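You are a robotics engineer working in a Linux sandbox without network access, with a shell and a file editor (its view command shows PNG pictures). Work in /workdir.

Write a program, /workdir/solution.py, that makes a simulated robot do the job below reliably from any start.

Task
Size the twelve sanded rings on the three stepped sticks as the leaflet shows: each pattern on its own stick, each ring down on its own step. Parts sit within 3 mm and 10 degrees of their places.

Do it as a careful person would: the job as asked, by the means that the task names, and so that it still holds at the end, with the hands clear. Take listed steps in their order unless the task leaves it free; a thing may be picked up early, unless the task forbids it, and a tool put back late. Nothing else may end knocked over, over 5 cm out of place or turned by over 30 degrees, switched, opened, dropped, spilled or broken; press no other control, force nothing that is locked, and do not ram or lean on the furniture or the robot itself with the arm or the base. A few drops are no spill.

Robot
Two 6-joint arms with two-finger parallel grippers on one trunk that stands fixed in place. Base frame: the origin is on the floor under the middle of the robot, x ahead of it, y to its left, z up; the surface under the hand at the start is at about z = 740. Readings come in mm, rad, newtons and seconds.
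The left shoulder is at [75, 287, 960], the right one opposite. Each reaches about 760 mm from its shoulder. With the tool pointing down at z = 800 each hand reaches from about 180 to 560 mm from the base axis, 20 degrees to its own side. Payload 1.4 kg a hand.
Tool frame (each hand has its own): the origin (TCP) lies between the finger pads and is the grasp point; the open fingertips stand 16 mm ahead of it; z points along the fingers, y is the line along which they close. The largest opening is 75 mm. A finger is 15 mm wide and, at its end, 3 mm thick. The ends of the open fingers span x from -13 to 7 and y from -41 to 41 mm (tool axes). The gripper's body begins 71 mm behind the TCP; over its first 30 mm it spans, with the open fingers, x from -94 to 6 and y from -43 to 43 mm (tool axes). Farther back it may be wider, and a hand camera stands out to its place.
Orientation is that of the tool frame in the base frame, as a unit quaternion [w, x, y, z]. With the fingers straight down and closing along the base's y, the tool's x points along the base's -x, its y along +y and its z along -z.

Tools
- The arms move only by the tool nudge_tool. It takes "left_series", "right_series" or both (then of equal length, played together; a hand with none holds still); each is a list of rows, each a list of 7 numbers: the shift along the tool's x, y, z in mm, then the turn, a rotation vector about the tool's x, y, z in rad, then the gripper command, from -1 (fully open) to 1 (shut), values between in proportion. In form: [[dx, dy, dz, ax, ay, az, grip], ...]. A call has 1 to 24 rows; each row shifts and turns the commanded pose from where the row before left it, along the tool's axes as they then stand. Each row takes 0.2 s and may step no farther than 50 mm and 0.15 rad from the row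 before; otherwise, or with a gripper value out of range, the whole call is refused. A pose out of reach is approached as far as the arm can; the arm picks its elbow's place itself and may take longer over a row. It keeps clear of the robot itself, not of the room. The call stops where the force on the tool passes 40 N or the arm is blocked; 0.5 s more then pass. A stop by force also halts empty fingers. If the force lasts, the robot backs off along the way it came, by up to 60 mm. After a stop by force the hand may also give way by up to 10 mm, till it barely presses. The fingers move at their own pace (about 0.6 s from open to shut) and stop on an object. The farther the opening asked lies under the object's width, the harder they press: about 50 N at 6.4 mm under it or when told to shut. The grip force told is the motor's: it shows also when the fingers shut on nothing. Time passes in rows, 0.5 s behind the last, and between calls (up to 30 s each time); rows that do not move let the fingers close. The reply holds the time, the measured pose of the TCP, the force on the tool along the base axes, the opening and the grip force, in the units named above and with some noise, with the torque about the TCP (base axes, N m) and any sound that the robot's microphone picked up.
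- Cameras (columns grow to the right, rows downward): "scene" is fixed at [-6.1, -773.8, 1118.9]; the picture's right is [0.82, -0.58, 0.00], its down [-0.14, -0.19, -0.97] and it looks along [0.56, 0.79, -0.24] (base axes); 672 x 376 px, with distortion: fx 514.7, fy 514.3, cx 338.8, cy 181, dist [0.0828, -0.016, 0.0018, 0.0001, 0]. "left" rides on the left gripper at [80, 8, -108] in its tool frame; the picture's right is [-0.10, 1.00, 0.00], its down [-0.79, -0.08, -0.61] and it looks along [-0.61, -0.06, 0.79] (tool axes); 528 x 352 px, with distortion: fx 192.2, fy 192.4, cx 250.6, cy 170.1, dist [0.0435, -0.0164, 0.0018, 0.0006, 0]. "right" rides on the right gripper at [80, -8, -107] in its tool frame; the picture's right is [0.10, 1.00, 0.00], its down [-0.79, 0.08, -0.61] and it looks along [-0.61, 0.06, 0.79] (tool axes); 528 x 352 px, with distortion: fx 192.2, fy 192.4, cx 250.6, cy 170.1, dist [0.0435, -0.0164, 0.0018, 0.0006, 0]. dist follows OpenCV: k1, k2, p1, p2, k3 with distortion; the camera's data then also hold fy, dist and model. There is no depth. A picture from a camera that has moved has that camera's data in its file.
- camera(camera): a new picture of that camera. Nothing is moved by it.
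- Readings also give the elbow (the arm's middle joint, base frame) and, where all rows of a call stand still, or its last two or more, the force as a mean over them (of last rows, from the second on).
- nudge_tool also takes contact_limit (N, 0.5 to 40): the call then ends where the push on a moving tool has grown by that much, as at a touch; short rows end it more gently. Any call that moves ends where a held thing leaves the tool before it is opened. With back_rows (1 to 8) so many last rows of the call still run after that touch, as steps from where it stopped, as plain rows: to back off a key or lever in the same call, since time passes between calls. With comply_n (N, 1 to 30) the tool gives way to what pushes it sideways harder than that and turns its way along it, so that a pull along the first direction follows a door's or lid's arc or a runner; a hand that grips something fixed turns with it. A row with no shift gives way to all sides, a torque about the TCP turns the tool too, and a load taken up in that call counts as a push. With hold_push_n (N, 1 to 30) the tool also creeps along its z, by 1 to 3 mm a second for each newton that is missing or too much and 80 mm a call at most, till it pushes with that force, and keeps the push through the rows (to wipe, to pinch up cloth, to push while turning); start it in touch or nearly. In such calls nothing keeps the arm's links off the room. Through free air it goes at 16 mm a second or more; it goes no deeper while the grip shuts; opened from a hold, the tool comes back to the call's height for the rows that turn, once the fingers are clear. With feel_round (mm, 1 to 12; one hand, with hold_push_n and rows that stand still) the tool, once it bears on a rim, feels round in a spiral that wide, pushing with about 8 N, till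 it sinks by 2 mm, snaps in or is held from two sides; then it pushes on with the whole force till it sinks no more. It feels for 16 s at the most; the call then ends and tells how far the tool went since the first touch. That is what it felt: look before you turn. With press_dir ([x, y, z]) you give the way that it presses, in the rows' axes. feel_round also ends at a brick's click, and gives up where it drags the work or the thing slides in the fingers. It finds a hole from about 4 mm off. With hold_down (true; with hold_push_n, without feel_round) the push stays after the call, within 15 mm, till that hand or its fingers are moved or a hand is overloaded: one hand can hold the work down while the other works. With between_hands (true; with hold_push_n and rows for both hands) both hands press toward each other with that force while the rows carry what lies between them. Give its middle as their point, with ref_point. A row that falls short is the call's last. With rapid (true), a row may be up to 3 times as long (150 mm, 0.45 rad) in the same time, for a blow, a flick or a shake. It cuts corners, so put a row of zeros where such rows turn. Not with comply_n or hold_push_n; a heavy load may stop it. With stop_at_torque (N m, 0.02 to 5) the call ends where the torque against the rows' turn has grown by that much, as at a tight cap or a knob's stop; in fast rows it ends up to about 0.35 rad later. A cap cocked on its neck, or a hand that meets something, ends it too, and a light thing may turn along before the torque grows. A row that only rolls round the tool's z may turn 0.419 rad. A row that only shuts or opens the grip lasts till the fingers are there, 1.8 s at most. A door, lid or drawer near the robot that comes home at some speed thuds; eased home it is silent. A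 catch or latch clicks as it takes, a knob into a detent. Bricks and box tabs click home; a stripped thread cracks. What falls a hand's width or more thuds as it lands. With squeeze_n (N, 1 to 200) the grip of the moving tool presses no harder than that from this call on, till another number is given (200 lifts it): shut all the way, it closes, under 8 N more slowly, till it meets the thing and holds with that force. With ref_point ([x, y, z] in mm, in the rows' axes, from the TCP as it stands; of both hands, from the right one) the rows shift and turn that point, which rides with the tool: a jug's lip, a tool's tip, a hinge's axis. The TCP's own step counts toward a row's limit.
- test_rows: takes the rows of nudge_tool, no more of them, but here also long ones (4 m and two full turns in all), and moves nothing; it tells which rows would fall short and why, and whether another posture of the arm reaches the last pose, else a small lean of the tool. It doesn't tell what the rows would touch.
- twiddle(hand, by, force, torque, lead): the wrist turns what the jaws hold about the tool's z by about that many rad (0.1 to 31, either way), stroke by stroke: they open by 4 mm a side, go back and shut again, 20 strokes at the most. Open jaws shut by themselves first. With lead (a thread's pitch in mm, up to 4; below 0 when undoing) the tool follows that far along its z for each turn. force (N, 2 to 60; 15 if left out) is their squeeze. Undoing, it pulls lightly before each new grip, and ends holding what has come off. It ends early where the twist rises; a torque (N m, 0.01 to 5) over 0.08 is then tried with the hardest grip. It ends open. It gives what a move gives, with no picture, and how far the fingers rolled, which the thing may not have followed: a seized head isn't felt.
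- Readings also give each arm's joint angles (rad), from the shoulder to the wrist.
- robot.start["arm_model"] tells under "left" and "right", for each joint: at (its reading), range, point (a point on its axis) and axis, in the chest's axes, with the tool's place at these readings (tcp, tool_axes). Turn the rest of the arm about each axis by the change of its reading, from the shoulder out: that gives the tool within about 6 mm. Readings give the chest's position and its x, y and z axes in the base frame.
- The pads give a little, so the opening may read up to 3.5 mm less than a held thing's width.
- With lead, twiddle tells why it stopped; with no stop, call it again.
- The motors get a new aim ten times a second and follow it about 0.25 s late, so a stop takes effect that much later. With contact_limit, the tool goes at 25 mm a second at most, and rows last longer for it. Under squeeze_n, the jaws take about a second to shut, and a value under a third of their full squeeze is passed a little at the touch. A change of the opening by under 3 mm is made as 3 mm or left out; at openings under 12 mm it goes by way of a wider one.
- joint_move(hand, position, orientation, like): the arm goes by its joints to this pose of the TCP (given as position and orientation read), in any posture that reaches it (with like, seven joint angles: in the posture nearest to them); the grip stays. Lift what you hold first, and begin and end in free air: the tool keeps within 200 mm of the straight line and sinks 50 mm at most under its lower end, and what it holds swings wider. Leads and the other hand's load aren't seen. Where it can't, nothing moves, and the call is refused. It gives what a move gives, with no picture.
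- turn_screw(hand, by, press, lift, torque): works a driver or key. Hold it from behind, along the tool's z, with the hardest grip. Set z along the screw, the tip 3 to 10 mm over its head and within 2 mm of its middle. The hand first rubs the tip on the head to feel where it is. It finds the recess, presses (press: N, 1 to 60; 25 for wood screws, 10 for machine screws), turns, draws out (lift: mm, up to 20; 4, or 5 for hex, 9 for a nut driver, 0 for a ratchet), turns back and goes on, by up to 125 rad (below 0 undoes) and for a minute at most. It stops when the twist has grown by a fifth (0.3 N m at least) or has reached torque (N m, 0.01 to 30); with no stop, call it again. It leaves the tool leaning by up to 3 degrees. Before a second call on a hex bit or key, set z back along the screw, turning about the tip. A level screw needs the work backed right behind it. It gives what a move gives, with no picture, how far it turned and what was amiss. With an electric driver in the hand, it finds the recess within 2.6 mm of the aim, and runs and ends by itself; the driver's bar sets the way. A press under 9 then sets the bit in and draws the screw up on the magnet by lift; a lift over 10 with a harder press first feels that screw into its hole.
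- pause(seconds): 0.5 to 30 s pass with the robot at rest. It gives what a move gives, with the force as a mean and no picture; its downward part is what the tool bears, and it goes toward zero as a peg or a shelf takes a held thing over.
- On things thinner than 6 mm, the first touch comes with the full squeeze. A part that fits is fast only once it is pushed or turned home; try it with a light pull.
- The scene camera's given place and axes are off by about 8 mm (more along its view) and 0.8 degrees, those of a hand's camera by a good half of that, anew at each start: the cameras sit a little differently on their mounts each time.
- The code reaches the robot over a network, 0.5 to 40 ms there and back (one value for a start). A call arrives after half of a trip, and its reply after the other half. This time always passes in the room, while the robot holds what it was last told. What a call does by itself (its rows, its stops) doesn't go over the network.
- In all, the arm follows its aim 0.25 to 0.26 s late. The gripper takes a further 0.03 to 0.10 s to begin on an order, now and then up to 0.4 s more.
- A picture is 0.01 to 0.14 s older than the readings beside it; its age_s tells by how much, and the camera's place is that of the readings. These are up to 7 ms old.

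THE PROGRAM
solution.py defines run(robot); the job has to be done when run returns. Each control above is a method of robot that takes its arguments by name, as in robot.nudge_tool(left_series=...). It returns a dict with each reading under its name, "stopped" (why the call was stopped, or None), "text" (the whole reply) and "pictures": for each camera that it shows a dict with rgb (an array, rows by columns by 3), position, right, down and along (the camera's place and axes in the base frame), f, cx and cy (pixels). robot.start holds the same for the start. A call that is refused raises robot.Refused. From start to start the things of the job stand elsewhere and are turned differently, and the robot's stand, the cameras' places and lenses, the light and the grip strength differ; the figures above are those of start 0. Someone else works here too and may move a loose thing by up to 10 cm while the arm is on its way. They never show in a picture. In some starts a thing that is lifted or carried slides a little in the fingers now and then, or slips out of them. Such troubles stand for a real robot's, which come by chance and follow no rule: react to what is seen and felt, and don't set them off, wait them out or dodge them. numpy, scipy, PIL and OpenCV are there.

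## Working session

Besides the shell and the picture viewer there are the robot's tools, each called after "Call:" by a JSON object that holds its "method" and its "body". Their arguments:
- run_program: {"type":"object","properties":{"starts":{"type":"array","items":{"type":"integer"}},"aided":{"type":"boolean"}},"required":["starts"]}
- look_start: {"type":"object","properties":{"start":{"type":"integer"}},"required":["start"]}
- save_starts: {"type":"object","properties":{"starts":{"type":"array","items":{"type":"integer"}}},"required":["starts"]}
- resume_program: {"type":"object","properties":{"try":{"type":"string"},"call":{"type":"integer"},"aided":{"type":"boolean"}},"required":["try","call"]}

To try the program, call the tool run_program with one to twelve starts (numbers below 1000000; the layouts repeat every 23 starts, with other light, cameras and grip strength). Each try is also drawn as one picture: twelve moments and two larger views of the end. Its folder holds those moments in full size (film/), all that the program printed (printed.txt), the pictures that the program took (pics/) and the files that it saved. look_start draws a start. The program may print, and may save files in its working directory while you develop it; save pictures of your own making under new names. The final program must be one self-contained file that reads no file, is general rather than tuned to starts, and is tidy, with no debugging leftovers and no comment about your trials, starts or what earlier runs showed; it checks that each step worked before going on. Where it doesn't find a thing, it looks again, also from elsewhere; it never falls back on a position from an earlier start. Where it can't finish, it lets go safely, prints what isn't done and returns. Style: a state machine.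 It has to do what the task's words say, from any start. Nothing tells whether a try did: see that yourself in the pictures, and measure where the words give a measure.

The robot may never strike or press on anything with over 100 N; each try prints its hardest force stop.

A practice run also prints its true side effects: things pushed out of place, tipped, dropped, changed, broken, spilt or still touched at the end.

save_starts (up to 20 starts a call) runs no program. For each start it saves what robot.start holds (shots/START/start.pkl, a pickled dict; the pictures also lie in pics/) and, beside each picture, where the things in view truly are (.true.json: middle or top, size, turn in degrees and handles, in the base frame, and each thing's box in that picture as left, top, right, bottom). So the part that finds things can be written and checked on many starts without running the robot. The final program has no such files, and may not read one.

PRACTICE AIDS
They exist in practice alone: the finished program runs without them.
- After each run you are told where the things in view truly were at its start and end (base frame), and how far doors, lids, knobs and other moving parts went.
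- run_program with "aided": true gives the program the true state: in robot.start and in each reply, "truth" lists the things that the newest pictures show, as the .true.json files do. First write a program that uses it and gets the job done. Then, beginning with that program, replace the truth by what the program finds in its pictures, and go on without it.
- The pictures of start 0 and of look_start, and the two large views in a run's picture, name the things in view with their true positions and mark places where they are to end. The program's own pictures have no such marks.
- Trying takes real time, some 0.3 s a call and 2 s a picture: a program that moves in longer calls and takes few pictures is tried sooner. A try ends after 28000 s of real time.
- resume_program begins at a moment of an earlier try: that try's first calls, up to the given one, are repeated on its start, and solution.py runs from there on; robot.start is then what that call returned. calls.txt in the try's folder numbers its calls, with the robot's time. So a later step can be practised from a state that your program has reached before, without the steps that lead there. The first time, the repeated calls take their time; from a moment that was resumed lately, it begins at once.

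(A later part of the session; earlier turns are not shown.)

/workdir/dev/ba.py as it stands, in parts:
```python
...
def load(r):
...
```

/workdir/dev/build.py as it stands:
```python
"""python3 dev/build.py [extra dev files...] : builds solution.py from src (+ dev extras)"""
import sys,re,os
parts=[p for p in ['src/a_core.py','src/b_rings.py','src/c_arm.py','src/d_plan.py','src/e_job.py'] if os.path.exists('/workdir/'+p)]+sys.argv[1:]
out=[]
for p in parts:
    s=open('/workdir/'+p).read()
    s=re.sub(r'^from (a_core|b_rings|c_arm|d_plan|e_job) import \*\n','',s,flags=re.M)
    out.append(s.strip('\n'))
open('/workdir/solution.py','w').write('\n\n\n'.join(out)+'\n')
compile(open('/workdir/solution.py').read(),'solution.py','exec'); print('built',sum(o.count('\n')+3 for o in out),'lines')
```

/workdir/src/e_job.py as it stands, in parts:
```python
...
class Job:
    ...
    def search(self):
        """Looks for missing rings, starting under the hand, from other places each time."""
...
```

View /workdir/runs/023_start1026/film.png

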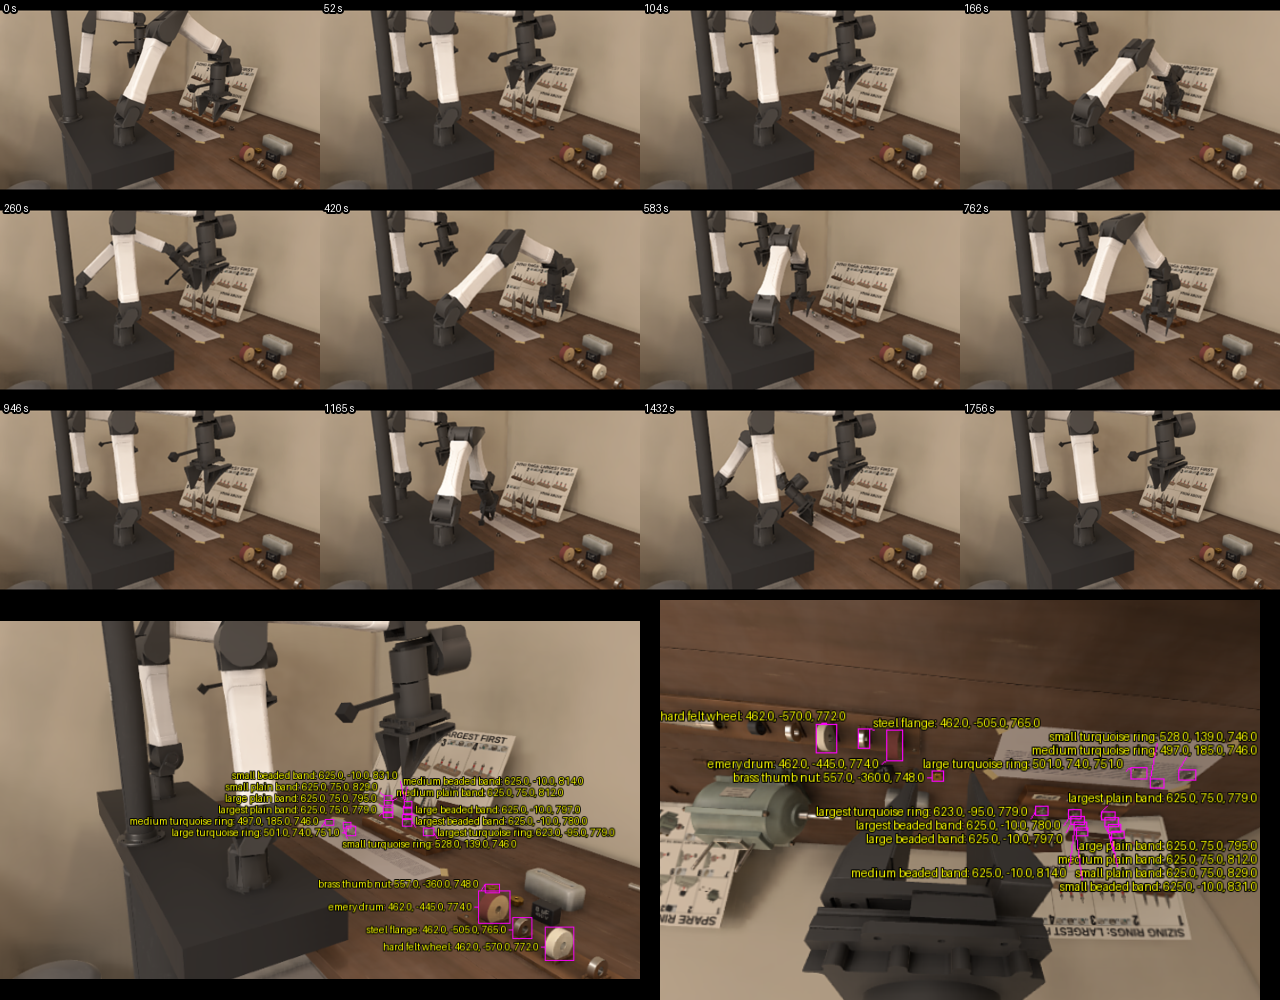

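```bash
cd /workdir; ls runs/023_start1026 runs/023_start1026/pics | head -40; ls runs/023_start1026/pics | wc -l; head -c 1500 runs/023_start1026/calls.txt; cat dev/trace.py dev/rp.py
```

```text
runs/023_start1026:
calls.txt
film
film.png
pics
printed.txt
solution.py

runs/023_start1026/pics:
000_left.json
000_left.png
000_right.json
000_right.png
000_scene.json
000_scene.png
004_right.json
004_right.png
006_right.json
006_right.png
011_left.json
011_left.png
013_left.json
013_left.png
016_left.json
016_left.png
018_left.json
018_left.png
020_left.json
020_left.png
023_left.json
023_left.png
026_right.json
026_right.png
027_right.json
027_right.png
030_right.json
030_right.png
032_right.json
032_right.png
036_left.json
456
1 2.0 s nudge_tool
2 5.2 s nudge_tool
3 5.2 s camera
4 6.8 s nudge_tool
5 6.8 s camera
6 9.6 s nudge_tool
7 11.3 s nudge_tool
8 14.4 s nudge_tool
9 14.4 s camera
10 16.1 s nudge_tool
11 16.1 s camera
12 18.3 s nudge_tool
13 18.3 s camera
14 19.8 s nudge_tool
15 19.8 s camera
16 22.6 s nudge_tool
17 22.6 s camera
18 24.1 s nudge_tool
19 24.1 s camera
20 26.5 s nudge_tool
21 28.6 s nudge_tool
22 28.6 s camera
23 29.1 s camera
24 31.8 s nudge_tool
25 31.8 s camera
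26 33.8 s nudge_tool
27 33.8 s camera
28 37.8 s nudge_tool
29 40.0 s nudge_tool
30 40.0 s camera
31 42.7 s nudge_tool
32 42.7 s camera
33 44.6 s nudge_tool
34 44.6 s camera
35 47.6 s nudge_tool
36 52.2 s nudge_tool
37 56.7 s nudge_tool
38 56.7 s camera
39 59.0 s nudge_tool
40 59.0 s camera
41 61.4 s nudge_tool
42 61.4 s camera
43 64.2 s nudge_tool
44 64.2 s camera
45 67.2 s nudge_tool
46 67.2 s camera
47 69.7 s nudge_tool
48 69.7 s camera
49 72.2 s nudge_tool
50 72.2 s camera
51 77.4 s nudge_tool
52 81.1 s nudge_tool
53 81.1 s camera
54 83.5 s nudge_tool
55 83.5 s camera
56 85.9 s nudge_tool
57 85.9 s camera
58 88.9 s nudge_tool
59 88.9 s camera
60 91.7 s nudge_tool
61 91.7 s camera
62 94.0 s nudge_tool
63 94.0 s camera
64 96.4 s nudge_tool
65 96.4 s camera
66 103.5 s nudge_tool
67 108.0 s nudge_tool
68 108.0 s camera
69 111.3 s nudge_tool
70 112.8 s nudge_tool
71 114.1 s nudge_tool
72 116.2 s nudge_tool
73 117.5 s nudge_tool
74 123.0 s nudge_tool
75 124.5 s nudge_tool
76 125.8 s nudge_tool
77 127.2 s nudge_tool
78 128import pickle,time,traceback
np.set_printoptions(precision=1,suppress=True,linewidth=200)
PN=('turquoise ring','beaded band','plain band')
class Spy:
    def __init__(s,r): s.r=r; s.start=r.start; s.Refused=r.Refused; s.log=[('start',{},r.start)]; s.T={}; s.note(r.start)
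    def note(s,o):
        for t in o.get('truth',[]): s.T[t['name']]=t
        if 'left_position' in o: s.last=o
    def __getattr__(s,n):
        def f(**k):
            try: o=getattr(s.r,n)(**k)
            except s.Refused as e: s.say('   !! refused',n,str(e)[:200]); raise
            s.log.append((n,k,o)); s.note(o)
            if o.get('stopped') or 'out of reach' in o['text']: s.say('   !!',o.get('stopped'),o['text'][:150].replace('\n',' '))
            if 'sound' in o['text'] or 'heard' in o['text']: s.say('   snd',[l for l in o['text'].split('\n') if 'sound' in l or 'heard' in l])
            return o
        return f
def run(robot):
    r=Spy(robot); f=open('log.txt','w'); counts={}; t0=time.process_time()
    def say(*a): print(len(r.log)-1,'%.0fs'%r.last['clock'],*a,file=f,flush=True)
    r.say=say; job=Job(r); events=[]
    def stand():
        lo=job.locator; return np.array([min((625,675),key=lambda x:abs(x-lo.stand[0])),min((-60,-10,40,90),key=lambda x:abs(x-lo.stand[1])),740.])
    def true(slot):
        t=r.T.get(SIZES[slot[1]]+' '+PN[slot[0]])
        if t is None: return ''
        c=np.array(t['centre'])-stand()-(2*radial(np.radians(t['yaw']-90)) if slot[0]==0 else 0)-HEIGHTS[slot[0]]/2*UP
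        return 'T %s tilt %d'%(c,t['tilt'])+(' stone %.0f'%np.degrees(wrap(np.radians(t['yaw']-90))) if slot[0]==0 else '')
    def wrapped(name):
        fn=getattr(job,name)
        def g():
            counts[name]=counts.get(name,0)+1; slot=job.slots[0] if job.slots else None; i0=len(r.log)
            try: nxt=fn()
            except Exception as e:
                say(name,'RAISED',repr(e),job.arm.pose()[:3]); counts['X '+str(e)[:25]]=counts.get('X '+str(e)[:25],0)+1
                if not isinstance(e,(Blocked,r.Refused)): say(traceback.format_exc())
                raise
            a=job.arm; p=a.pose(); x=''
            if name=='choose' and job.plan and nxt in (job.aim,job.grasp):
                pl=job.plan; C=pl.ring.costs(); own=C[slot]; C[slot]=99
                x='%s %s pick %s %s drop %s %s op %d st %s margin %.1f'%(slot,pl.arm.side,pl.pick[:3],pl.pick[3:]/DEG,pl.drop[:3],pl.drop[3:]/DEG,pl.opening,None if pl.ring.stone is None else round(pl.ring.stone/DEG),C.min()-own)
            elif name in('survey','search'): x='%d rings'%len(job.bench.rings)
            elif name=='find_stand': x='%s %s'%(job.locator.stand*[1,1,1/DEG],job.locator.leaflet*[1,1,1/DEG])
            else: x='at %s %s op %.1f F %.0f'%(p[:3],p[3:]/DEG,a.opening,a.push)
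            events.append((name,i0,len(r.log),slot,job.plan and (job.plan.pick,job.plan.drop)))
            say(name,'->',nxt and nxt.__name__,x,true(slot) if slot and name in ('aim','thread','face_stone','let_go','tick_off','search','check') else '')
            return nxt
        g.__name__=name; setattr(job,name,g)
    for n in 'calibrate find_stand survey search choose aim grasp let_go set_down thread seat check unwedge face_stone tick_off give_up recover abandon finish'.split():
        if hasattr(job,n): wrapped(n)
    job.resume=job.calibrate
    if 'inject' in globals(): inject(job,r,say)
    g0=job.gauge
    def gauge(p): w=g0(p); say('   gauge z',round(p[2]),'w',w,'off',(job.arm.pose()-p)[:3]); return w
    job.gauge=gauge
    global find_stone
    fs=find_stone
    def find_stone(shot,foot,radius,angles):
        o=fs(shot,foot,radius,angles)
        if len(angles)!=72: say('   stone seen %.1f str %.2f'%(wrap(o[0]-np.pi)/DEG,o[1].max()),shot.located)
        return o
    try: job.run()
    finally:
        pickle.dump(r.log,open('log.pkl','wb')); pickle.dump(events,open('events.pkl','wb'))
        print('t %.0f calls %d cpu %.0f'%(r.last['clock'],len(r.log),time.process_time()-t0),{k:v for k,v in counts.items() if k[0]=='X' or k in ('search','aim','set_down','unwedge','face_stone','give_up')})
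"""python3 dev/rp.py run i0 i1 [every]: re-runs the try's own solution.py on its recorded replies, printing poses and friction"""
import sys,pickle,os,numpy as np,tempfile
run,i0,i1=sys.argv[1],int(sys.argv[2]),int(sys.argv[3]); every=int(sys.argv[4]) if len(sys.argv)>4 else 0
L=pickle.load(open(f'/workdir/runs/{run}/log.pkl','rb')); G={}; exec(open(f'/workdir/runs/{run}/solution.py').read(),G); os.chdir(tempfile.mkdtemp())
class Stop(BaseException): pass
class Fake:
    class Refused(Exception): pass
    start=L[0][2]; i=0
    def __getattr__(s,n):
        def f(**k):
            s.i+=1
            if s.i>i1: raise Stop
            assert L[s.i][0]==n,(s.i,n); return L[s.i][2]
        return f
fk=Fake(); A=G['Arm']; fol=A.follow; fin=A.fingers; I=lambda v:' '.join('%3d'%round(x*1000) for x in v)
def follow(a,path,*x,**k):
    q0=a.q; fol(a,path,*x,**k)
    if every and fk.i>=i0 and fk.i//every!=getattr(a,'_n',-1): a._n=fk.i//every; print(fk.i,a.side,'lo',I(a.friction[0]),'| hi',I(a.friction[1]))
    if not every and fk.i>=i0:
        q=a.q; a.q=path[-1]; w=a.pose(); a.q=q
        print(fk.i,'want',w[:3].round(1),'got',a.pose()[:3].round(1),'ask',I((path[-1]-q0)[1:4]),'mov',I((q-q0)[1:4]),'lead',I((a.aim-q)[1:4]),'F%.0f'%a.push)
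def fingers(a,o):
    q0=a.q; r=fin(a,o)
    if not every and fk.i>=i0: print(fk.i,'fingers',o,r,a.pose()[:3].round(1),'lead',I((a.aim-a.q)[1:4]))
    return r
A.follow=follow; A.fingers=fingers; G['pickle']=type('P',(),{'dump':staticmethod(lambda *a:None)})
try: G['run'](fk)
except Stop: pass
```

```bash
cd /workdir; python3 - <<'E'
import json,glob,re
L=[l.split() for l in open('runs/023_start1026/calls.txt')]
T={int(l[0]):l[1] for l in L if l[0].isdigit()}
for f in sorted(glob.glob('runs/023_start1026/pics/*.json'),key=lambda f:int(re.search(r'/(\d+)_',f.split('pics')[1])[1])):
    n=int(re.search(r'/(\d+)_',f.split('pics')[1])[1])
    if 60<n<330:
        d=json.load(open(f)); print(n,T[n],f.split('_')[-1][:-5],[round(x) for x in d['position']])
print([l for l in L if l[-1] not in('nudge_tool','camera')])
E
cat dev/mont.py
```

```text
61 91.7 right [251, -144, 918]
65 96.4 left [251, 126, 915]
68 108.0 left [354, 108, 916]
70 112.8 left [422, 118, 915]
73 117.5 left [497, 247, 916]
75 124.5 left [453, 251, 914]
78 128.3 left [342, 254, 913]
80 130.9 left [231, 259, 916]
84 140.1 right [361, -163, 847]
102 167.9 right [524, -70, 846]
105 171.4 right [327, -78, 849]
114 185.0 right [507, -166, 934]
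143 227.9 right [477, -179, 843]
145 231.2 right [504, -227, 850]
158 260.4 right [499, -74, 922]
181 296.5 left [241, 160, 848]
191 308.1 left [493, 124, 924]
214 369.2 left [354, 87, 844]
225 396.3 left [354, 90, 848]
230 410.3 right [500, -65, 851]
235 419.9 left [387, 98, 920]
237 421.7 left [415, 144, 909]
239 424.1 left [457, 150, 916]
241 427.2 left [358, 158, 915]
246 433.5 right [401, -66, 920]
248 436.8 right [307, -78, 914]
252 446.3 left [265, 163, 916]
254 450.8 left [430, 306, 915]
257 456.2 left [324, 314, 914]
260 459.8 right [218, -152, 917]
264 466.2 left [503, 324, 919]
266 468.6 left [220, 318, 915]
269 473.5 right [434, -216, 914]
271 475.9 right [323, -218, 915]
273 478.8 right [500, -185, 915]
276 482.4 right [494, -328, 915]
278 485.4 right [494, -353, 918]
280 487.8 right [570, -365, 920]
282 490.9 right [414, -330, 916]
284 500.7 right [500, -231, 917]
286 503.1 right [444, -171, 915]
288 505.5 right [306, -328, 916]
290 509.2 right [344, -179, 917]
295 513.8 left [452, 28, 916]
297 516.7 left [394, 43, 918]
299 518.6 left [283, 62, 914]
301 520.9 left [488, 170, 914]
303 523.3 left [528, 245, 913]
305 526.3 left [404, 193, 909]
308 533.0 left [298, 198, 912]
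310 536.0 left [277, 248, 915]
312 538.4 left [232, 258, 916]
314 543.9 left [341, 251, 914]
316 548.3 left [248, 126, 916]
318 550.8 left [452, 247, 916]
320 553.2 left [352, 112, 913]
322 557.1 left [422, 114, 916]
324 559.5 left [499, 248, 913]
328 564.1 right [253, -146, 917]
[['621', '1110.0', 's', 'joint_move'], ['700', '1232.4', 's', 'joint_move'], ['812', '1405.7', 's', 'joint_move'], ['844', '1449.6', 's', 'joint_move'], ['874', '1490.8', 's', 'joint_move'], ['899', '1527.1', 's', 'joint_move'], ['935', '1575.7', 's', 'joint_move'], ['958', '1610.1', 's', 'joint_move'], ['985', '1649.0', 's', 'joint_move'], ['1012', '1687.2', 's', 'joint_move']]
import cv2, numpy as np, sys, glob
def mont(ims,cols=3,scale=1.0,flip=True,labels=None,out='/workdir/v/a.png'):
    L=[]
    for i,im in enumerate(ims):
        if flip: im=im[::-1,::-1]
        im=cv2.resize(np.ascontiguousarray(im),None,fx=scale,fy=scale,interpolation=cv2.INTER_CUBIC)
        if labels is not None: cv2.putText(im,str(labels[i]),(3,12),0,0.45,(0,255,255),1)
        L.append(im)
    H=max(x.shape[0] for x in L); W=max(x.shape[1] for x in L)
    L=[np.pad(x,((0,H-x.shape[0]),(0,W-x.shape[1]),(0,0))) for x in L]
    while len(L)%cols: L.append(L[0]*0)
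    cv2.imwrite(out,np.vstack([np.hstack(L[i:i+cols]) for i in range(0,len(L),cols)]))
if __name__=='__main__':
    fs=sys.argv[3:]
    mont([cv2.imread(f) for f in fs],int(sys.argv[1]),float(sys.argv[2]),labels=[f.split('/')[-1] for f in fs])
```

```bash
cd /workdir; P=runs/023_start1026/pics; python3 dev/mont.py 2 1.4 $P/214_left.png $P/225_left.png $P/230_right.png $P/235_left.png; sed -n 208,236p runs/023_start1026/calls.txt
```

```text
208 355.2 s nudge_tool
209 355.2 s camera
210 357.7 s nudge_tool
211 357.7 s camera
212 362.3 s nudge_tool
213 367.7 s nudge_tool
214 369.2 s nudge_tool
215 369.2 s camera
216 372.8 s nudge_tool
217 372.8 s camera
218 375.3 s nudge_tool
219 375.3 s camera
220 380.7 s nudge_tool
221 385.9 s nudge_tool
222 385.9 s camera
223 391.3 s nudge_tool
224 396.3 s nudge_tool
225 396.3 s camera
226 400.0 s nudge_tool
227 400.0 s camera
228 405.6 s nudge_tool
229 410.3 s nudge_tool
230 410.3 s camera
231 412.7 s nudge_tool
232 412.7 s camera
233 415.6 s nudge_tool
234 415.6 s camera
235 419.9 s nudge_tool
236 419.9 s camera
```

View /workdir/v/a.png

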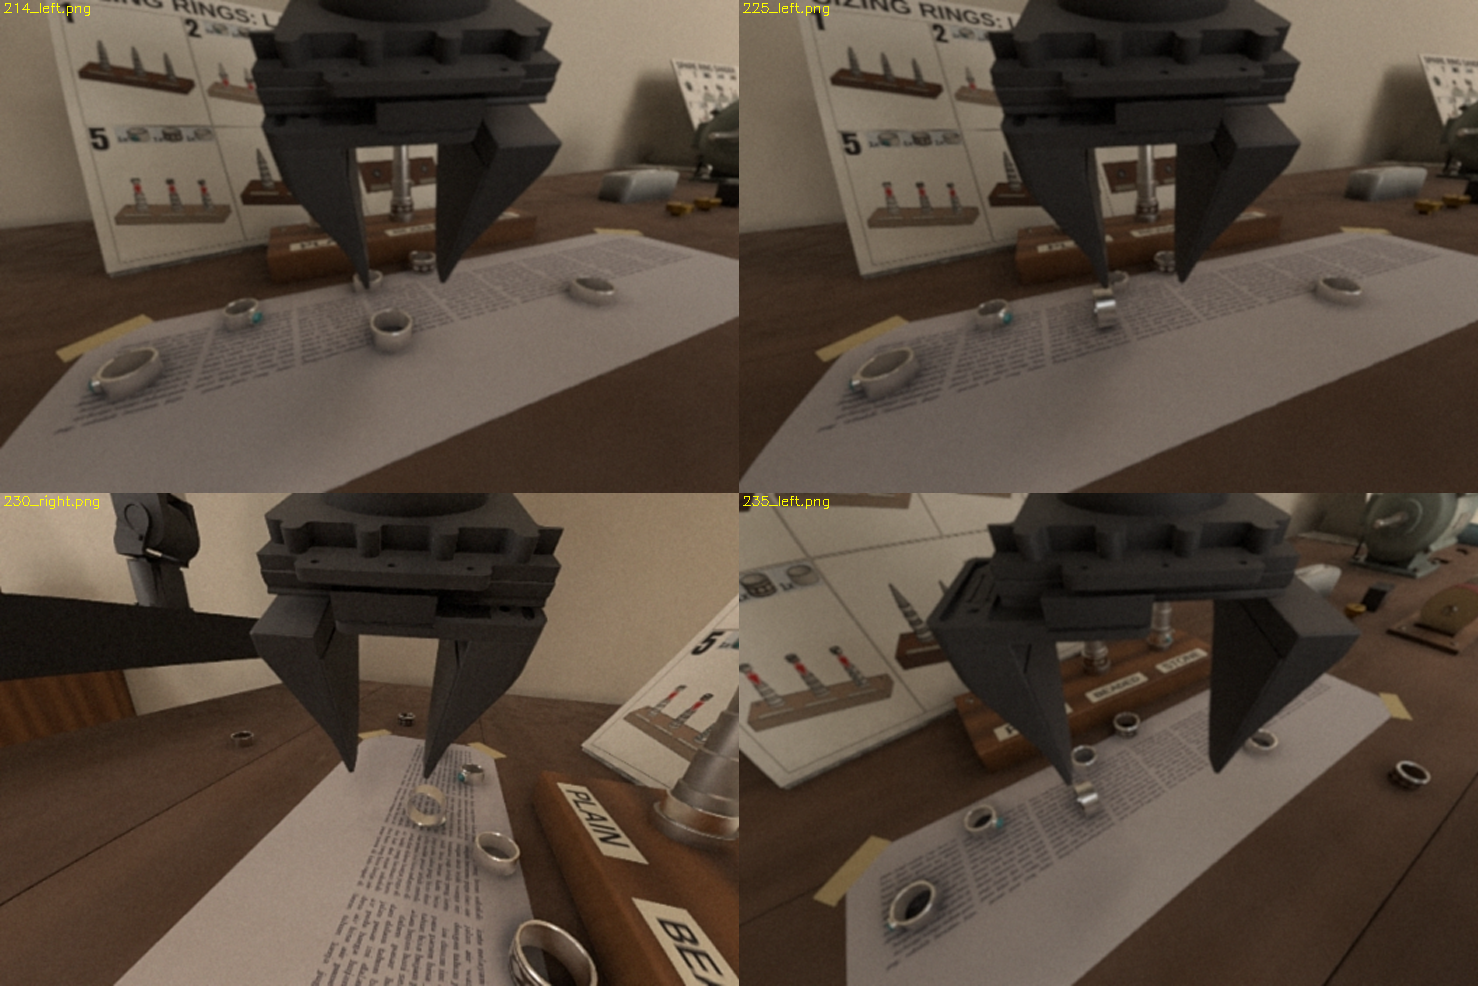

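```bash
cd /workdir; python3 dev/build.py dev/trace.py
```

```text
built 1385 lines
```

Call:
{"method": "run_program", "body": {"starts": [1026], "aided": true}}

```text
start 1026: the program ran to its end; ended at 1533 s after 895 calls; force stops 1, the hardest at 40 N; side effects: none; picture: runs/024_start1026/film.png
truly, at the start (base frame, mm): largest plain band middle [356.0, 79.0, 745.0], turned 78.0 degrees; large plain band middle [465.0, -81.0, 745.0], turned 69.0 degrees; medium plain band middle [539.0, 55.0, 745.0], turned -164.0 degrees; small plain band middle [314.0, 136.0, 745.0], turned -112.0 degrees; largest beaded band middle [640.0, -200.0, 746.0], turned -117.0 degrees; large beaded band middle [551.0, 3.0, 747.0], turned -51.0 degrees; medium beaded band middle [449.0, 268.0, 746.0], turned -25.0 degrees; small beaded band middle [378.0, -138.0, 746.0], turned 165.0 degrees; largest turquoise ring middle [489.0, -151.0, 746.0], turned 133.0 degrees; large turquoise ring middle [480.0, 58.0, 746.0], turned 62.0 degrees; medium turquoise ring middle [497.0, 185.0, 746.0], turned -166.0 degrees; small turquoise ring middle [528.0, 139.0, 746.0], turned -42.0 degrees; emery drum middle [462.0, -445.0, 774.0], turned -90.0 degrees; brass thumb nut middle [557.0, -360.0, 748.0], turned 90.0 degrees; brass thumb nut middle [557.0, -418.0, 748.0], turned 90.0 degrees; steel flange middle [462.0, -505.0, 765.0], turned -90.0 degrees
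truly, at the end (base frame, mm): largest plain band middle [625.0, 75.0, 779.0], turned 91.0 degrees; large plain band middle [625.0, 75.0, 795.0], turned 95.0 degrees; medium plain band middle [625.0, 75.0, 812.0], turned -134.0 degrees; small plain band middle [625.0, 75.0, 829.0], turned -43.0 degrees; largest beaded band middle [625.0, -10.0, 780.0], turned -102.0 degrees; large beaded band middle [625.0, -10.0, 797.0], turned -39.0 degrees; medium beaded band middle [625.0, -10.0, 814.0], turned -72.0 degrees; small beaded band middle [625.0, -10.0, 831.0], turned 166.0 degrees; largest turquoise ring middle [623.0, -95.0, 779.0], turned -92.0 degrees; large turquoise ring middle [499.0, 70.0, 751.0], turned 162.0 degrees; medium turquoise ring middle [497.0, 185.0, 746.0], turned -166.0 degrees; small turquoise ring middle [528.0, 139.0, 746.0], turned -42.0 degrees; emery drum middle [462.0, -445.0, 774.0], turned -90.0 degrees; steel flange middle [462.0, -505.0, 765.0], turned -90.0 degrees; hard felt wheel middle [462.0, -570.0, 772.0], turned -90.0 degrees; brass thumb nut middle [557.0, -360.0, 748.0], turned 90.0 degrees
Not done: the large stone ring is not in its place.
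Not done: the medium stone ring is not in its place.
Not done: the small stone ring is not in its place.
t 1533 calls 896 cpu 101 {'aim': 23, 'set_down': 7, 'face_stone': 1, 'search': 11, 'give_up': 1, 'X the ring does not go down': 6, 'X the arm was stopped': 1}
```

```bash
cd /workdir; cut -c1-220 runs/024_start1026/log.txt | grep -v "^.*gauge z" | head -230
```

```text
20 27s calibrate -> find_stand at [-338.4  360.   258.6] [-0. 10.] op 74.6 F 3 
35 48s find_stand -> survey [624.9 -13.4  -0. ] [688.5  48.8  11.8] 
65 96s survey -> choose 12 rings 
65 96s choose -> aim (0, 0) right pick [-137.  -142.1    0. ] [ 3.9 30. ] drop [-205.2   11.5    0. ] [144.9  30. ] op 40 st None margin 7.2 
68 108s aim -> choose at [-138.4 -144.8   34.7] [ 3.6 30.1] op 39.0 F 2 T [-137.5 -142.4    0.5] tilt 0 stone 43
68 108s choose -> grasp (0, 0) right pick [-137. -142.   -0.] [ 3.9 30. ] drop [-205.3   11.6    0. ] [144.9  30. ] op 40 st None margin 10.0 
74 119s grasp -> set_down at [-139.3 -142.7   24. ] [ 4.3 29.6] op 25.1 F 1 
81 132s set_down -> let_go at [-205.4   12.7   -0.1] [144.9  30.1] op 25.1 F 3 
84 135s let_go -> choose at [-204.    12.2   31.5] [144.9  29.9] op 40.1 F 1 T [-205.    12.1    0.5] tilt 0 stone -176
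84 135s choose -> aim (0, 0) left pick [-205.4   12.8   -0. ] [-39.6  30. ] drop [-204.9   11.7    0. ] [-39.7  30. ] op 40 st None margin 11.3 
88 153s aim -> choose at [-201.7   16.3   36. ] [-38.7  29.9] op 41.6 F 1 T [-205.    12.1    0.5] tilt 0 stone -176
88 153s choose -> aim (0, 0) right pick [-204.6   12.2   -0. ] [22. 40.] drop [  0. -85.  34.] [19.8 40. ] op 40 st -178 margin 23.0 
91 163s aim -> choose at [-202.6   11.4   59.7] [21.6 40.1] op 40.1 F 2 T [-205.    12.1    0.5] tilt 0 stone -176
91 163s choose -> grasp (0, 0) right pick [-204.7   12.6    0. ] [23.2 40. ] drop [  0. -85.  34.] [19.8 40. ] op 40 st -177 margin 23.0 
96 171s grasp -> thread at [-206.7   11.5   25.9] [23.4 39.7] op 25.0 F 2 
108 188s thread -> seat at [ -0.6 -86.6  44.5] [19.6 39. ] op 25.0 F 3 T [ -0.  -85.   45.5] tilt 5 stone 179
110 191s seat -> check at [ -2.7 -87.1  38.9] [19.8 39. ] op 39.8 F 3 
123 210s check -> face_stone at [-33.1 -96.5  52.9] [19.9 39.7] op 39.7 F 3 T [ -0.  -85.1  33.5] tilt 0 stone 178
124 210s    stone seen -1.2 str 0.57 True
124 210s face_stone -> tick_off at [-33.1 -96.6  52.7] [19.9 39.8] op 39.7 F 3 T [ -0.  -85.1  33.5] tilt 0 stone 178
124 210s tick_off -> choose at [-33.1 -96.6  52.7] [19.9 39.8] op 39.7 F 3 T [ -0.  -85.1  33.5] tilt 0 stone 178
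124 210s choose -> aim (1, 0) right pick [  14.7 -190.2   -0. ] [ 9.7 45. ] drop [ 0.  0. 34.] [27.1 45. ] op 40 st None margin 4.3 
126 214s aim -> choose at [  15.3 -189.1   73.4] [ 9.8 45.2] op 39.7 F 1 T [  15.  -190.    -0.2] tilt 0
126 214s choose -> grasp (1, 0) right pick [  15.  -190.4    0. ] [ 9.6 45. ] drop [ 0.  0. 34.] [27.1 45. ] op 40 st None margin 13.1 
132 224s grasp -> thread at [  16.4 -189.8   27.8] [ 9.5 45.5] op 25.0 F 1 
145 242s thread -> seat at [ 0.4 -0.6 44.8] [27.2 44.8] op 25.0 F 3 T [ 0.   0.  44.8] tilt 1
147 244s seat -> check at [ 1.  -0.2 38.7] [27.  45.3] op 40.0 F 1 
157 260s check -> tick_off at [-30.5 -16.1  53.9] [27.1 45. ] op 40.0 F 4 T [ 0.   0.  33.8] tilt 0
157 260s tick_off -> choose at [-30.5 -16.1  53.9] [27.1 45. ] op 40.0 F 4 T [ 0.   0.  33.8] tilt 0
157 260s choose -> aim (2, 0) left pick [-269.    89.1    0. ] [-36.8  45. ] drop [ 0. 85. 34.] [-21.8  45. ] op 40 st None margin 13.2 
160 272s aim -> choose at [-267.2   91.9   68.6] [-35.9  44.8] op 41.6 F 1 T [-269.    89.     0.2] tilt 0
160 272s choose -> grasp (2, 0) left pick [-268.7   89.6    0. ] [-36.8  45. ] drop [ 0. 85. 34.] [-21.8  45. ] op 40 st None margin 12.8 
166 281s grasp -> thread at [-269.4   88.8   27.3] [-36.9  45.2] op 25.0 F 2 
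178 299s thread -> seat at [ 2.8 89.4 54.1] [-20.8  45.3] op 25.0 F 7 T [-1.  84.  53.2] tilt 8
180 302s seat -> check at [ 4.4 91.8 44.6] [-20.5  45.5] op 39.8 F 1 
189 316s check -> tick_off at [-31.9 100.4  51.1] [-21.5  44.5] op 39.8 F 3 T [ 0.  85.  34.2] tilt 0
189 316s tick_off -> choose at [-31.9 100.4  51.1] [-21.5  44.5] op 39.8 F 3 T [ 0.  85.  34.2] tilt 0
189 316s choose -> aim (0, 1) left pick [-146.6   69.1    0. ] [-30.  30.] drop [-204.9   11.5    0. ] [-144.7   30. ] op 38 st -31 margin 15.9 
191 321s aim -> choose at [-148.9   69.9   32. ] [-30.2  29.9] op 36.8 F 1 T [-146.8   68.9    0.5] tilt 0 stone -28
191 321s choose -> grasp (0, 1) left pick [-146.7   68.9    0. ] [-30.1  30. ] drop [-204.9   11.5    0. ] [-144.7   30. ] op 38 st -31 margin 15.9 
199 333s grasp -> let_go at [-141.4   71.5    1.8] [-29.6  31.5] op 37.0 F 6 
202 336s let_go -> choose at [-143.    74.5   34.9] [-29.3  31.1] op 36.8 F 1 T [-126.6   78.1    5.5] tilt 90 stone 72
202 336s choose -> aim (0, 1) left pick [-146.7   68.9    0. ] [-0.1 30. ] drop [-204.9   11.5    0. ] [-114.7   30. ] op 38 st -31 margin 15.9 
206 344s aim -> choose at [-160.6   68.8   56.6] [-29.5   5.2] op 74.8 F 4 T [-126.6   78.1    5.5] tilt 90 stone 72
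206 344s choose -> search at [-160.6   68.8   56.6] [-29.5   5.2] op 74.8 F 4 
241 423s search -> choose 8 rings T [-126.6   78.1    5.5] tilt 90 stone 72
241 423s choose -> search at [ -20.6 -235.2   93.9] [-30.6  24.8] op 75.0 F 4 
273 475s search -> choose 8 rings T [-126.6   78.1    5.5] tilt 90 stone 72
273 475s choose -> search at [-246.2  249.3   58. ] [26.6  4.9] op 74.8 F 3 
304 523s search -> choose 8 rings T [-126.6   78.1    5.5] tilt 90 stone 72
304 523s choose -> search at [   4.1 -247.8  112.9] [ 3.5 34.6] op 75.0 F 2 
314 536s search -> choose 9 rings T [-126.6   78.1    5.5] tilt 90 stone 72
314 536s choose -> aim (0, 1) right pick [-127.9   78.3    0. ] [40. 30.] drop [-205.8   10.2    0. ] [144.8  30. ] op 38 st None margin -0.8 
320 552s aim -> choose at [-140.6   80.6   57.5] [-27.2   4.9] op 74.8 F 1 T [-126.6   78.1    5.5] tilt 90 stone 72
320 552s choose -> search at [-140.6   80.6   57.5] [-27.2   4.9] op 74.8 F 1 
331 583s search -> choose 9 rings T [-126.6   78.1    5.5] tilt 90 stone 72
331 583s choose -> aim (0, 1) right pick [-128.1   78.1   -0. ] [40. 30.] drop [-205.7   10.2    0. ] [144.8  30. ] op 38 st None margin -0.5 
337 599s aim -> choose at [-140.4   78.6   58.6] [-27.5   5.1] op 74.8 F 4 T [-126.6   78.1    5.5] tilt 90 stone 72
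337 599s choose -> search at [-140.4   78.6   58.6] [-27.5   5.1] op 74.8 F 4 
371 676s search -> choose 8 rings T [-126.6   78.1    5.5] tilt 90 stone 72
371 676s choose -> search at [ -19.7 -238.4   95.9] [-30.9  24.9] op 75.0 F 5 
403 729s search -> choose 8 rings T [-126.6   78.1    5.5] tilt 90 stone 72
403 729s choose -> search at [-248.1  250.2   54.9] [26.2  4.2] op 74.8 F 3 
434 777s search -> choose 8 rings T [-126.6   78.1    5.5] tilt 90 stone 72
434 777s choose -> search at [   3.9 -248.4  111.9] [ 3.5 34.3] op 75.0 F 3 
444 790s search -> choose 9 rings T [-126.6   78.1    5.5] tilt 90 stone 72
444 790s choose -> aim (0, 1) right pick [-128.    78.2    0. ] [40. 30.] drop [-205.9   10.1    0. ] [144.7  30. ] op 38 st None margin -0.5 
450 806s aim -> choose at [-143.3   78.6   53.1] [-27.6   4.4] op 74.8 F 1 T [-126.6   78.1    5.5] tilt 90 stone 72
450 806s choose -> search at [-143.3   78.6   53.1] [-27.6   4.4] op 74.8 F 1 
461 837s search -> choose 10 rings T [-126.6   78.1    5.5] tilt 90 stone 72
461 837s choose -> aim (0, 1) right pick [-128.    78.1    0. ] [40. 30.] drop [-205.9   10.1    0. ] [144.7  30. ] op 38 st None margin -0.2 
467 853s aim -> choose at [-140.6   78.7   54.7] [-27.6   4.6] op 74.8 F 1 T [-126.6   78.1    5.5] tilt 90 stone 72
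467 853s choose -> give_up at [-140.6   78.7   54.7] [-27.6   4.6] op 74.8 F 1 
467 853s give_up -> choose at [-140.6   78.7   54.7] [-27.6   4.6] op 74.8 F 1 
467 853s choose -> aim (1, 1) right pick [-74.1  13.    0. ] [16.6 45. ] drop [ 0.  0. 51.] [27.1 45. ] op 38 st None margin 15.2 
470 863s aim -> choose at [-73.   12.1  72. ] [16.3 45. ] op 39.0 F 1 T [-74.   13.    0.8] tilt 0
470 863s choose -> grasp (1, 1) right pick [-74.1  13.   -0. ] [16.6 45. ] drop [ 0.  0. 51.] [27.1 45. ] op 38 st None margin 15.2 
478 875s grasp -> thread at [-76.1  11.6  22.9] [16.8 44.6] op 23.0 F 2 
489 890s thread -> seat at [ 0.5 -0.1 71.4] [27.1 44.5] op 23.0 F 4 T [ 0.   0.  72.8] tilt 4
491 893s seat -> check at [-0.1 -0.6 60.1] [27.1 44.9] op 38.0 F 2 
501 909s check -> tick_off at [-31.  -15.1  71. ] [27.2 44.9] op 38.2 F 3 T [ 0.   0.  50.8] tilt 1
501 909s tick_off -> choose at [-31.  -15.1  71. ] [27.2 44.9] op 38.2 F 3 T [ 0.   0.  50.8] tilt 1
501 909s choose -> aim (2, 1) left pick [-159.7  -71.6    0. ] [-43.3  45. ] drop [ 0. 85. 51.] [-21.8  45. ] op 38 st None margin 15.3 
505 920s aim -> choose at [-158.   -67.5   69.6] [-42.6  45.1] op 38.8 F 1 T [-160.   -71.     0.2] tilt 0
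505 920s choose -> grasp (2, 1) left pick [-159.7  -71.6    0. ] [-43.3  45. ] drop [ 0. 85. 51.] [-21.8  45. ] op 38 st None margin 15.3 
516 936s grasp -> thread at [-160.7  -69.8   22.4] [-43.1  44.6] op 23.0 F 3 
527 951s thread -> seat at [ 1.7 88.8 68. ] [-21.2  44.7] op 23.0 F 6 T [ 0.  84.  68.2] tilt 6
529 954s seat -> check at [ 1.  91.9 56. ] [-20.5  44.6] op 38.0 F 2 
539 970s check -> tick_off at [-34.3 100.6  67.1] [-21.7  44.3] op 37.9 F 3 T [ 0.  85.  50.2] tilt 1
539 970s tick_off -> choose at [-34.3 100.6  67.1] [-21.7  44.3] op 37.9 F 3 T [ 0.  85.  50.2] tilt 1
539 970s choose -> aim (1, 2) left pick [-175.8  278.2    0. ] [-4.7 45. ] drop [ 0.  0. 68.] [-28.8  45. ] op 36 st None margin 11.9 
541 973s aim -> choose at [-175.1  275.9   71.6] [-5. 45.] op 34.9 F 2 T [-176.   278.    -0.2] tilt 0
541 973s choose -> grasp (1, 2) left pick [-176.2  278.2   -0. ] [-4.7 45. ] drop [ 0.  0. 68.] [-28.8  45. ] op 36 st None margin 11.9 
546 981s grasp -> thread at [-177.6  278.1   25.1] [-4.8 44.5] op 20.9 F 2 
556 995s thread RAISED Blocked('the ring does not go down the stick') [  9.3  -4.  121.4]
558 997s recover -> set_down at [  8.9  -3.5 140.1] [-28.8  47.7] op 21.0 F 3 
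563 1006s set_down -> let_go at [-205.4    9.6   -1. ] [-39.8  48.2] op 21.0 F 3 
566 1010s let_go -> choose at [-207.6    9.5   70.7] [-40.   47.7] op 36.0 F 2 T [-210.     2.     0.8] tilt 2
566 1010s choose -> search at [-207.6    9.5   70.7] [-40.   47.7] op 36.0 F 2 
569 1023s search -> choose 7 rings T [-210.     2.     0.8] tilt 2
569 1023s choose -> aim (1, 2) right pick [-210.7    1.6    0. ] [39.3 45. ] drop [ 0.  0. 68.] [27.1 45. ] op 36 st None margin 10.1 
571 1027s aim -> choose at [-213.3    5.    69. ] [39.5 44.8] op 36.2 F 3 T [-210.     2.     0.8] tilt 2
571 1027s choose -> grasp (1, 2) right pick [-210.9    1.6    0. ] [39.3 45. ] drop [ 0.  0. 68.] [27.1 45. ] op 36 st None margin 10.2 
576 1035s grasp -> thread at [-210.8    2.6   26.8] [39.3 45.1] op 21.0 F 1 
585 1048s thread -> seat at [ 1.3  0.4 89. ] [27.1 45.1] op 21.0 F 1 T [ 1.   0.  87.8] tilt 2
587 1051s seat -> check at [ 0.6  0.8 82.1] [27.1 45.5] op 36.0 F 2 
600 1073s check -> tick_off at [-30.1 -14.3  89.7] [27.2 45.3] op 36.0 F 3 T [ 0.   0.  67.8] tilt 1
600 1073s tick_off -> choose at [-30.1 -14.3  89.7] [27.2 45.3] op 36.0 F 3 T [ 0.   0.  67.8] tilt 1
600 1073s choose -> aim (2, 2) left pick [-86.   64.6   0. ] [-27.2  45. ] drop [ 0. 85. 68.] [-21.8  45. ] op 36 st None margin 15.7 
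603 1084s aim -> choose at [-83.4  68.1  69.8] [-26.4  45. ] op 36.0 F 2 T [-86.   65.    0.2] tilt 0
603 1084s choose -> grasp (2, 2) left pick [-85.6  64.7   0. ] [-27.1  45. ] drop [ 0. 85. 68.] [-21.8  45. ] op 36 st None margin 15.5 
614 1099s grasp -> thread at [-86.7  66.1  22.9] [-27.   44.5] op 20.9 F 2 
622 1109s thread RAISED Blocked('the ring does not go down the stick') [  8.2  80.5 127.6]
624 1111s recover -> set_down at [  4.7  81.1 134.2] [-22.2  46.8] op 21.1 F 2 
627 1117s set_down -> let_go at [-206.1   10.7    0.8] [-39.9  48. ] op 21.1 F 2 
630 1121s let_go -> choose at [-207.6   12.6   71.6] [-39.8  47.6] op 36.1 F 2 T [-213.     6.     0.2] tilt 1
630 1121s choose -> grasp (2, 2) left pick [-213.     6.6    0. ] [-40.8  45. ] drop [ 0. 85. 68.] [-21.8  45. ] op 36 st None margin 20.0 
635 1128s    !! stopped in row 3 (left hand): the force on the tool passed its limit at 40 N (the readings are from after the stop); the commanded pose is now the measured one clock: 1128.0 left_position: [401.1, -12.8, 
635 1128s grasp RAISED Blocked('the arm was stopped') [-211.3    3.1    0.4]
638 1132s recover -> choose at [-222.7   12.9   22.4] [-40.9  46.5] op 40.1 F 2 
638 1132s choose -> aim (2, 2) left pick [-213.     6.6    0. ] [-70.8  45. ] drop [ 0. 85. 68.] [-21.8  45. ] op 36 st None margin 20.0 
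640 1135s aim -> choose at [-216.     9.3   65.6] [-70.3  44.1] op 36.1 F 2 T [-211.     4.     0.2] tilt 2
640 1135s choose -> grasp (2, 2) left pick [-211.2    4.     0. ] [-70.9  45. ] drop [ 0. 85. 68.] [-21.8  45. ] op 36 st None margin 20.0 
645 1143s grasp -> thread at [-213.3    5.5   24.1] [-71.1  44.6] op 21.0 F 1 
658 1161s thread -> seat at [ 0.9 89.7 87.7] [-20.9  44.8] op 21.0 F 5 T [ 0.  84.  86.2] tilt 10
660 1164s seat -> check at [ 1.9 89.  83.9] [-21.   45.5] op 35.9 F 2 
668 1177s check -> tick_off at [-32.9  97.9  86.3] [-21.8  44.5] op 35.9 F 3 T [ 0.  85.  67.2] tilt 1
668 1177s tick_off -> choose at [-32.9  97.9  86.3] [-21.8  44.5] op 35.9 F 3 T [ 0.  85.  67.2] tilt 1
668 1177s choose -> aim (1, 3) right pick [-246.8 -128.1    0. ] [26.8 45. ] drop [ 0.  0. 85.] [27.1 45. ] op 34 st None margin 17.7 
671 1188s aim -> choose at [-243.3 -131.8   68.2] [25.6 44.6] op 33.0 F 2 T [-247.  -128.    -0.2] tilt 0
671 1188s choose -> grasp (1, 3) right pick [-247.1 -128.5   -0. ] [26.7 45. ] drop [ 0.  0. 85.] [27.1 45. ] op 34 st None margin 17.7 
681 1202s grasp -> thread at [-244.1 -127.9   26.5] [26.7 44.9] op 19.0 F 1 
694 1218s thread -> seat at [  1.3  -0.3 103.8] [27.1 44.9] op 19.0 F 2 T [  0.    0.  103.8] tilt 1
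696 1222s seat -> check at [ 2.9 -1.3 84.3] [26.9 44.8] op 33.8 F 5 
704 1235s check -> tick_off at [-30.  -17.5  99.6] [26.9 44.3] op 33.8 F 4 T [ 0.   0.  84.8] tilt 1
704 1235s tick_off -> choose at [-30.  -17.5  99.6] [26.9 44.3] op 33.8 F 4 T [ 0.   0.  84.8] tilt 1
704 1235s choose -> aim (2, 3) left pick [-310.8  146.     0. ] [-47.9  40. ] drop [ 0. 85. 85.] [-21.8  40. ] op 34 st None margin 19.7 
708 1247s aim -> choose at [-310.7  147.4   57.6] [-47.2  39.7] op 32.9 F 1 T [-311.   146.     0.2] tilt 0
708 1247s choose -> grasp (2, 3) left pick [-310.3  146.6    0. ] [-47.8  40. ] drop [ 0. 85. 85.] [-21.8  40. ] op 34 st None margin 19.7 
717 1259s grasp -> let_go at [-311.1  145.8   -2.4] [-47.6  40.6] op 0.0 F 4 
720 1262s let_go -> choose at [-318.4  144.3   53.7] [-48.3  40.2] op 34.0 F 2 T [-305.   127.     0.2] tilt 0
720 1262s choose -> aim (2, 3) left pick [-310.3  146.6    0. ] [-77.8  45. ] drop [ 0. 85. 85.] [-21.8  45. ] op 34 st None margin 19.7 
725 1275s aim -> choose at [-324.7  145.    55.5] [-32.9   5. ] op 74.6 F 3 T [-305.   127.     0.2] tilt 0
725 1275s choose -> aim (2, 3) left pick [-304.3  126.5    0. ] [-50.2  45. ] drop [ 0. 85. 85.] [-21.8  45. ] op 34 st None margin 8.9 
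727 1278s aim -> choose at [-305.2  126.7   68. ] [-50.2  44.8] op 34.6 F 2 T [-305.   127.     0.2] tilt 0
727 1278s choose -> grasp (2, 3) left pick [-304.6  127.2   -0. ] [-50.1  45. ] drop [ 0. 85. 85.] [-21.8  45. ] op 34 st None margin 9.6 
733 1288s grasp -> thread at [-305.1  127.6   27.5] [-50.2  45.1] op 19.0 F 3 
743 1302s thread RAISED Blocked('the ring does not go down the stick') [ 11.1  78.  122.2]
745 1304s recover -> set_down at [  9.   79.2 133.1] [-22.1  48.4] op 19.0 F 1 
750 1312s set_down -> let_go at [-206.9   10.5    0.3] [-39.9  47.7] op 19.0 F 1 
753 1316s let_go -> choose at [-207.4    9.9   71.1] [-39.9  47.4] op 33.8 F 2 T [-212.     4.     0.2] tilt 2
753 1316s choose -> grasp (2, 3) left pick [-212.2    3.9    0. ] [-41.  45.] drop [ 0. 85. 85.] [-21.8  45. ] op 34 st None margin 9.7 
763 1330s grasp -> thread at [-214.3    5.8   23.2] [-41.1  44.6] op 19.0 F 2 
772 1342s thread RAISED Blocked('the ring does not go down the stick') [  9.2  82.  126.7]
774 1344s recover -> set_down at [  6.7  83.6 134.4] [-21.7  47.2] op 19.0 F 1 
778 1351s set_down -> let_go at [-205.4   10.8    1.2] [-39.7  47.9] op 19.0 F 2 
781 1355s let_go -> choose at [-207.     9.8   76.3] [-39.9  48. ] op 33.8 F 2 T [-211.     5.     0.2] tilt 2
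781 1355s choose -> grasp (2, 3) left pick [-211.8    4.6    0. ] [-40.9  45. ] drop [ 0. 85. 85.] [-21.8  45. ] op 34 st None margin 9.9 
789 1367s grasp -> thread at [-213.1    4.4   25.7] [-41.1  44.9] op 19.0 F 2 
796 1377s thread RAISED Blocked('the ring does not go down the stick') [  7.2  80.4 124.3]
798 1379s recover -> set_down at [  4.8  80.8 132.1] [-22.1  46.9] op 19.0 F 2 
801 1385s set_down -> let_go at [-205.8    9.1    0.4] [-39.7  48.1] op 19.0 F 2 
804 1389s let_go -> choose at [-205.8    9.4   72.3] [-39.5  48.2] op 33.8 F 1 T [-212.     4.     0.2] tilt 2
804 1389s choose -> grasp (2, 3) left pick [-212.5    4.6   -0. ] [-41.  45.] drop [ 0. 85. 85.] [-21.8  45. ] op 34 st None margin 10.3 
813 1402s grasp -> thread at [-212.6    6.    25.6] [-40.7  44.9] op 19.0 F 2 
821 1413s thread RAISED Blocked('the ring does not go down the stick') [ 10.   78.9 122.4]
823 1415s recover -> set_down at [  7.9  79.4 134. ] [-22.2  47.7] op 19.0 F 2 
833 1429s set_down -> let_go at [-204.2    8.3    1. ] [-39.9  48.8] op 19.0 F 8 
836 1433s let_go -> choose at [-205.2    8.5   76.5] [-40.   48.2] op 33.8 F 1 T [-209.     2.     0.2] tilt 2
836 1433s choose -> grasp (2, 3) left pick [-209.4    1.7    0. ] [-41.  45.] drop [ 0. 85. 85.] [-21.8  45. ] op 34 st None margin 10.3 
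846 1447s grasp -> let_go at [-207.8    2.5   -0.9] [-40.7  45.6] op 0.0 F 1 
849 1450s let_go -> choose at [-211.9    2.8   64. ] [-41.1  44.8] op 34.0 F 2 T [-229.     9.     0.2] tilt 0
849 1450s choose -> aim (2, 3) left pick [-209.4    1.7    0. ] [-11.  30.] drop [-165.6    9.9    0. ] [-37.  30.] op 34 st None margin 10.3 
854 1466s aim -> choose at [-215.5   -1.7   57. ] [38.2  4.9] op 74.9 F 1 T [-229.     9.     0.2] tilt 0
854 1466s choose -> aim (2, 3) left pick [-229.6    8.6    0. ] [-42.  45.] drop [ 0. 85. 85.] [-21.8  45. ] op 34 st None margin 9.9 
858 1478s aim -> choose at [-230.3   12.5   64.8] [-41.2  44.1] op 34.0 F 2 T [-229.     9.     0.2] tilt 0
858 1478s choose -> grasp (2, 3) left pick [-229.6    9.6    0. ] [-41.9  45. ] drop [ 0. 85. 85.] [-21.8  45. ] op 34 st None margin 12.7 
868 1492s grasp -> thread at [-230.8   10.5   25.6] [-41.8  44.6] op 19.0 F 2 
881 1508s thread -> seat at [  0.9  89.3 105.6] [-20.9  45. ] op 19.0 F 7 T [  0.   84.  105.2] tilt 2
883 1512s seat -> check at [ 0.5 91.1 87.7] [-20.4  44.6] op 33.8 F 1 
894 1528s check -> tick_off at [-32.9 101.1 103.1] [-21.6  44.5] op 34.0 F 4 T [ 0.  85.  84.2] tilt 1
894 1528s tick_off -> choose at [-32.9 101.1 103.1] [-21.6  44.5] op 34.0 F 4 T [ 0.  85.  84.2] tilt 1
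894 1528s choose -> finish at [-32.9 101.1 103.1] [-21.6  44.5] op 34.0 F 4 
895 1533s finish -> None at [-314.4  368.5  261.9] [-0.2 10.4] op 75.0 F 1 
```

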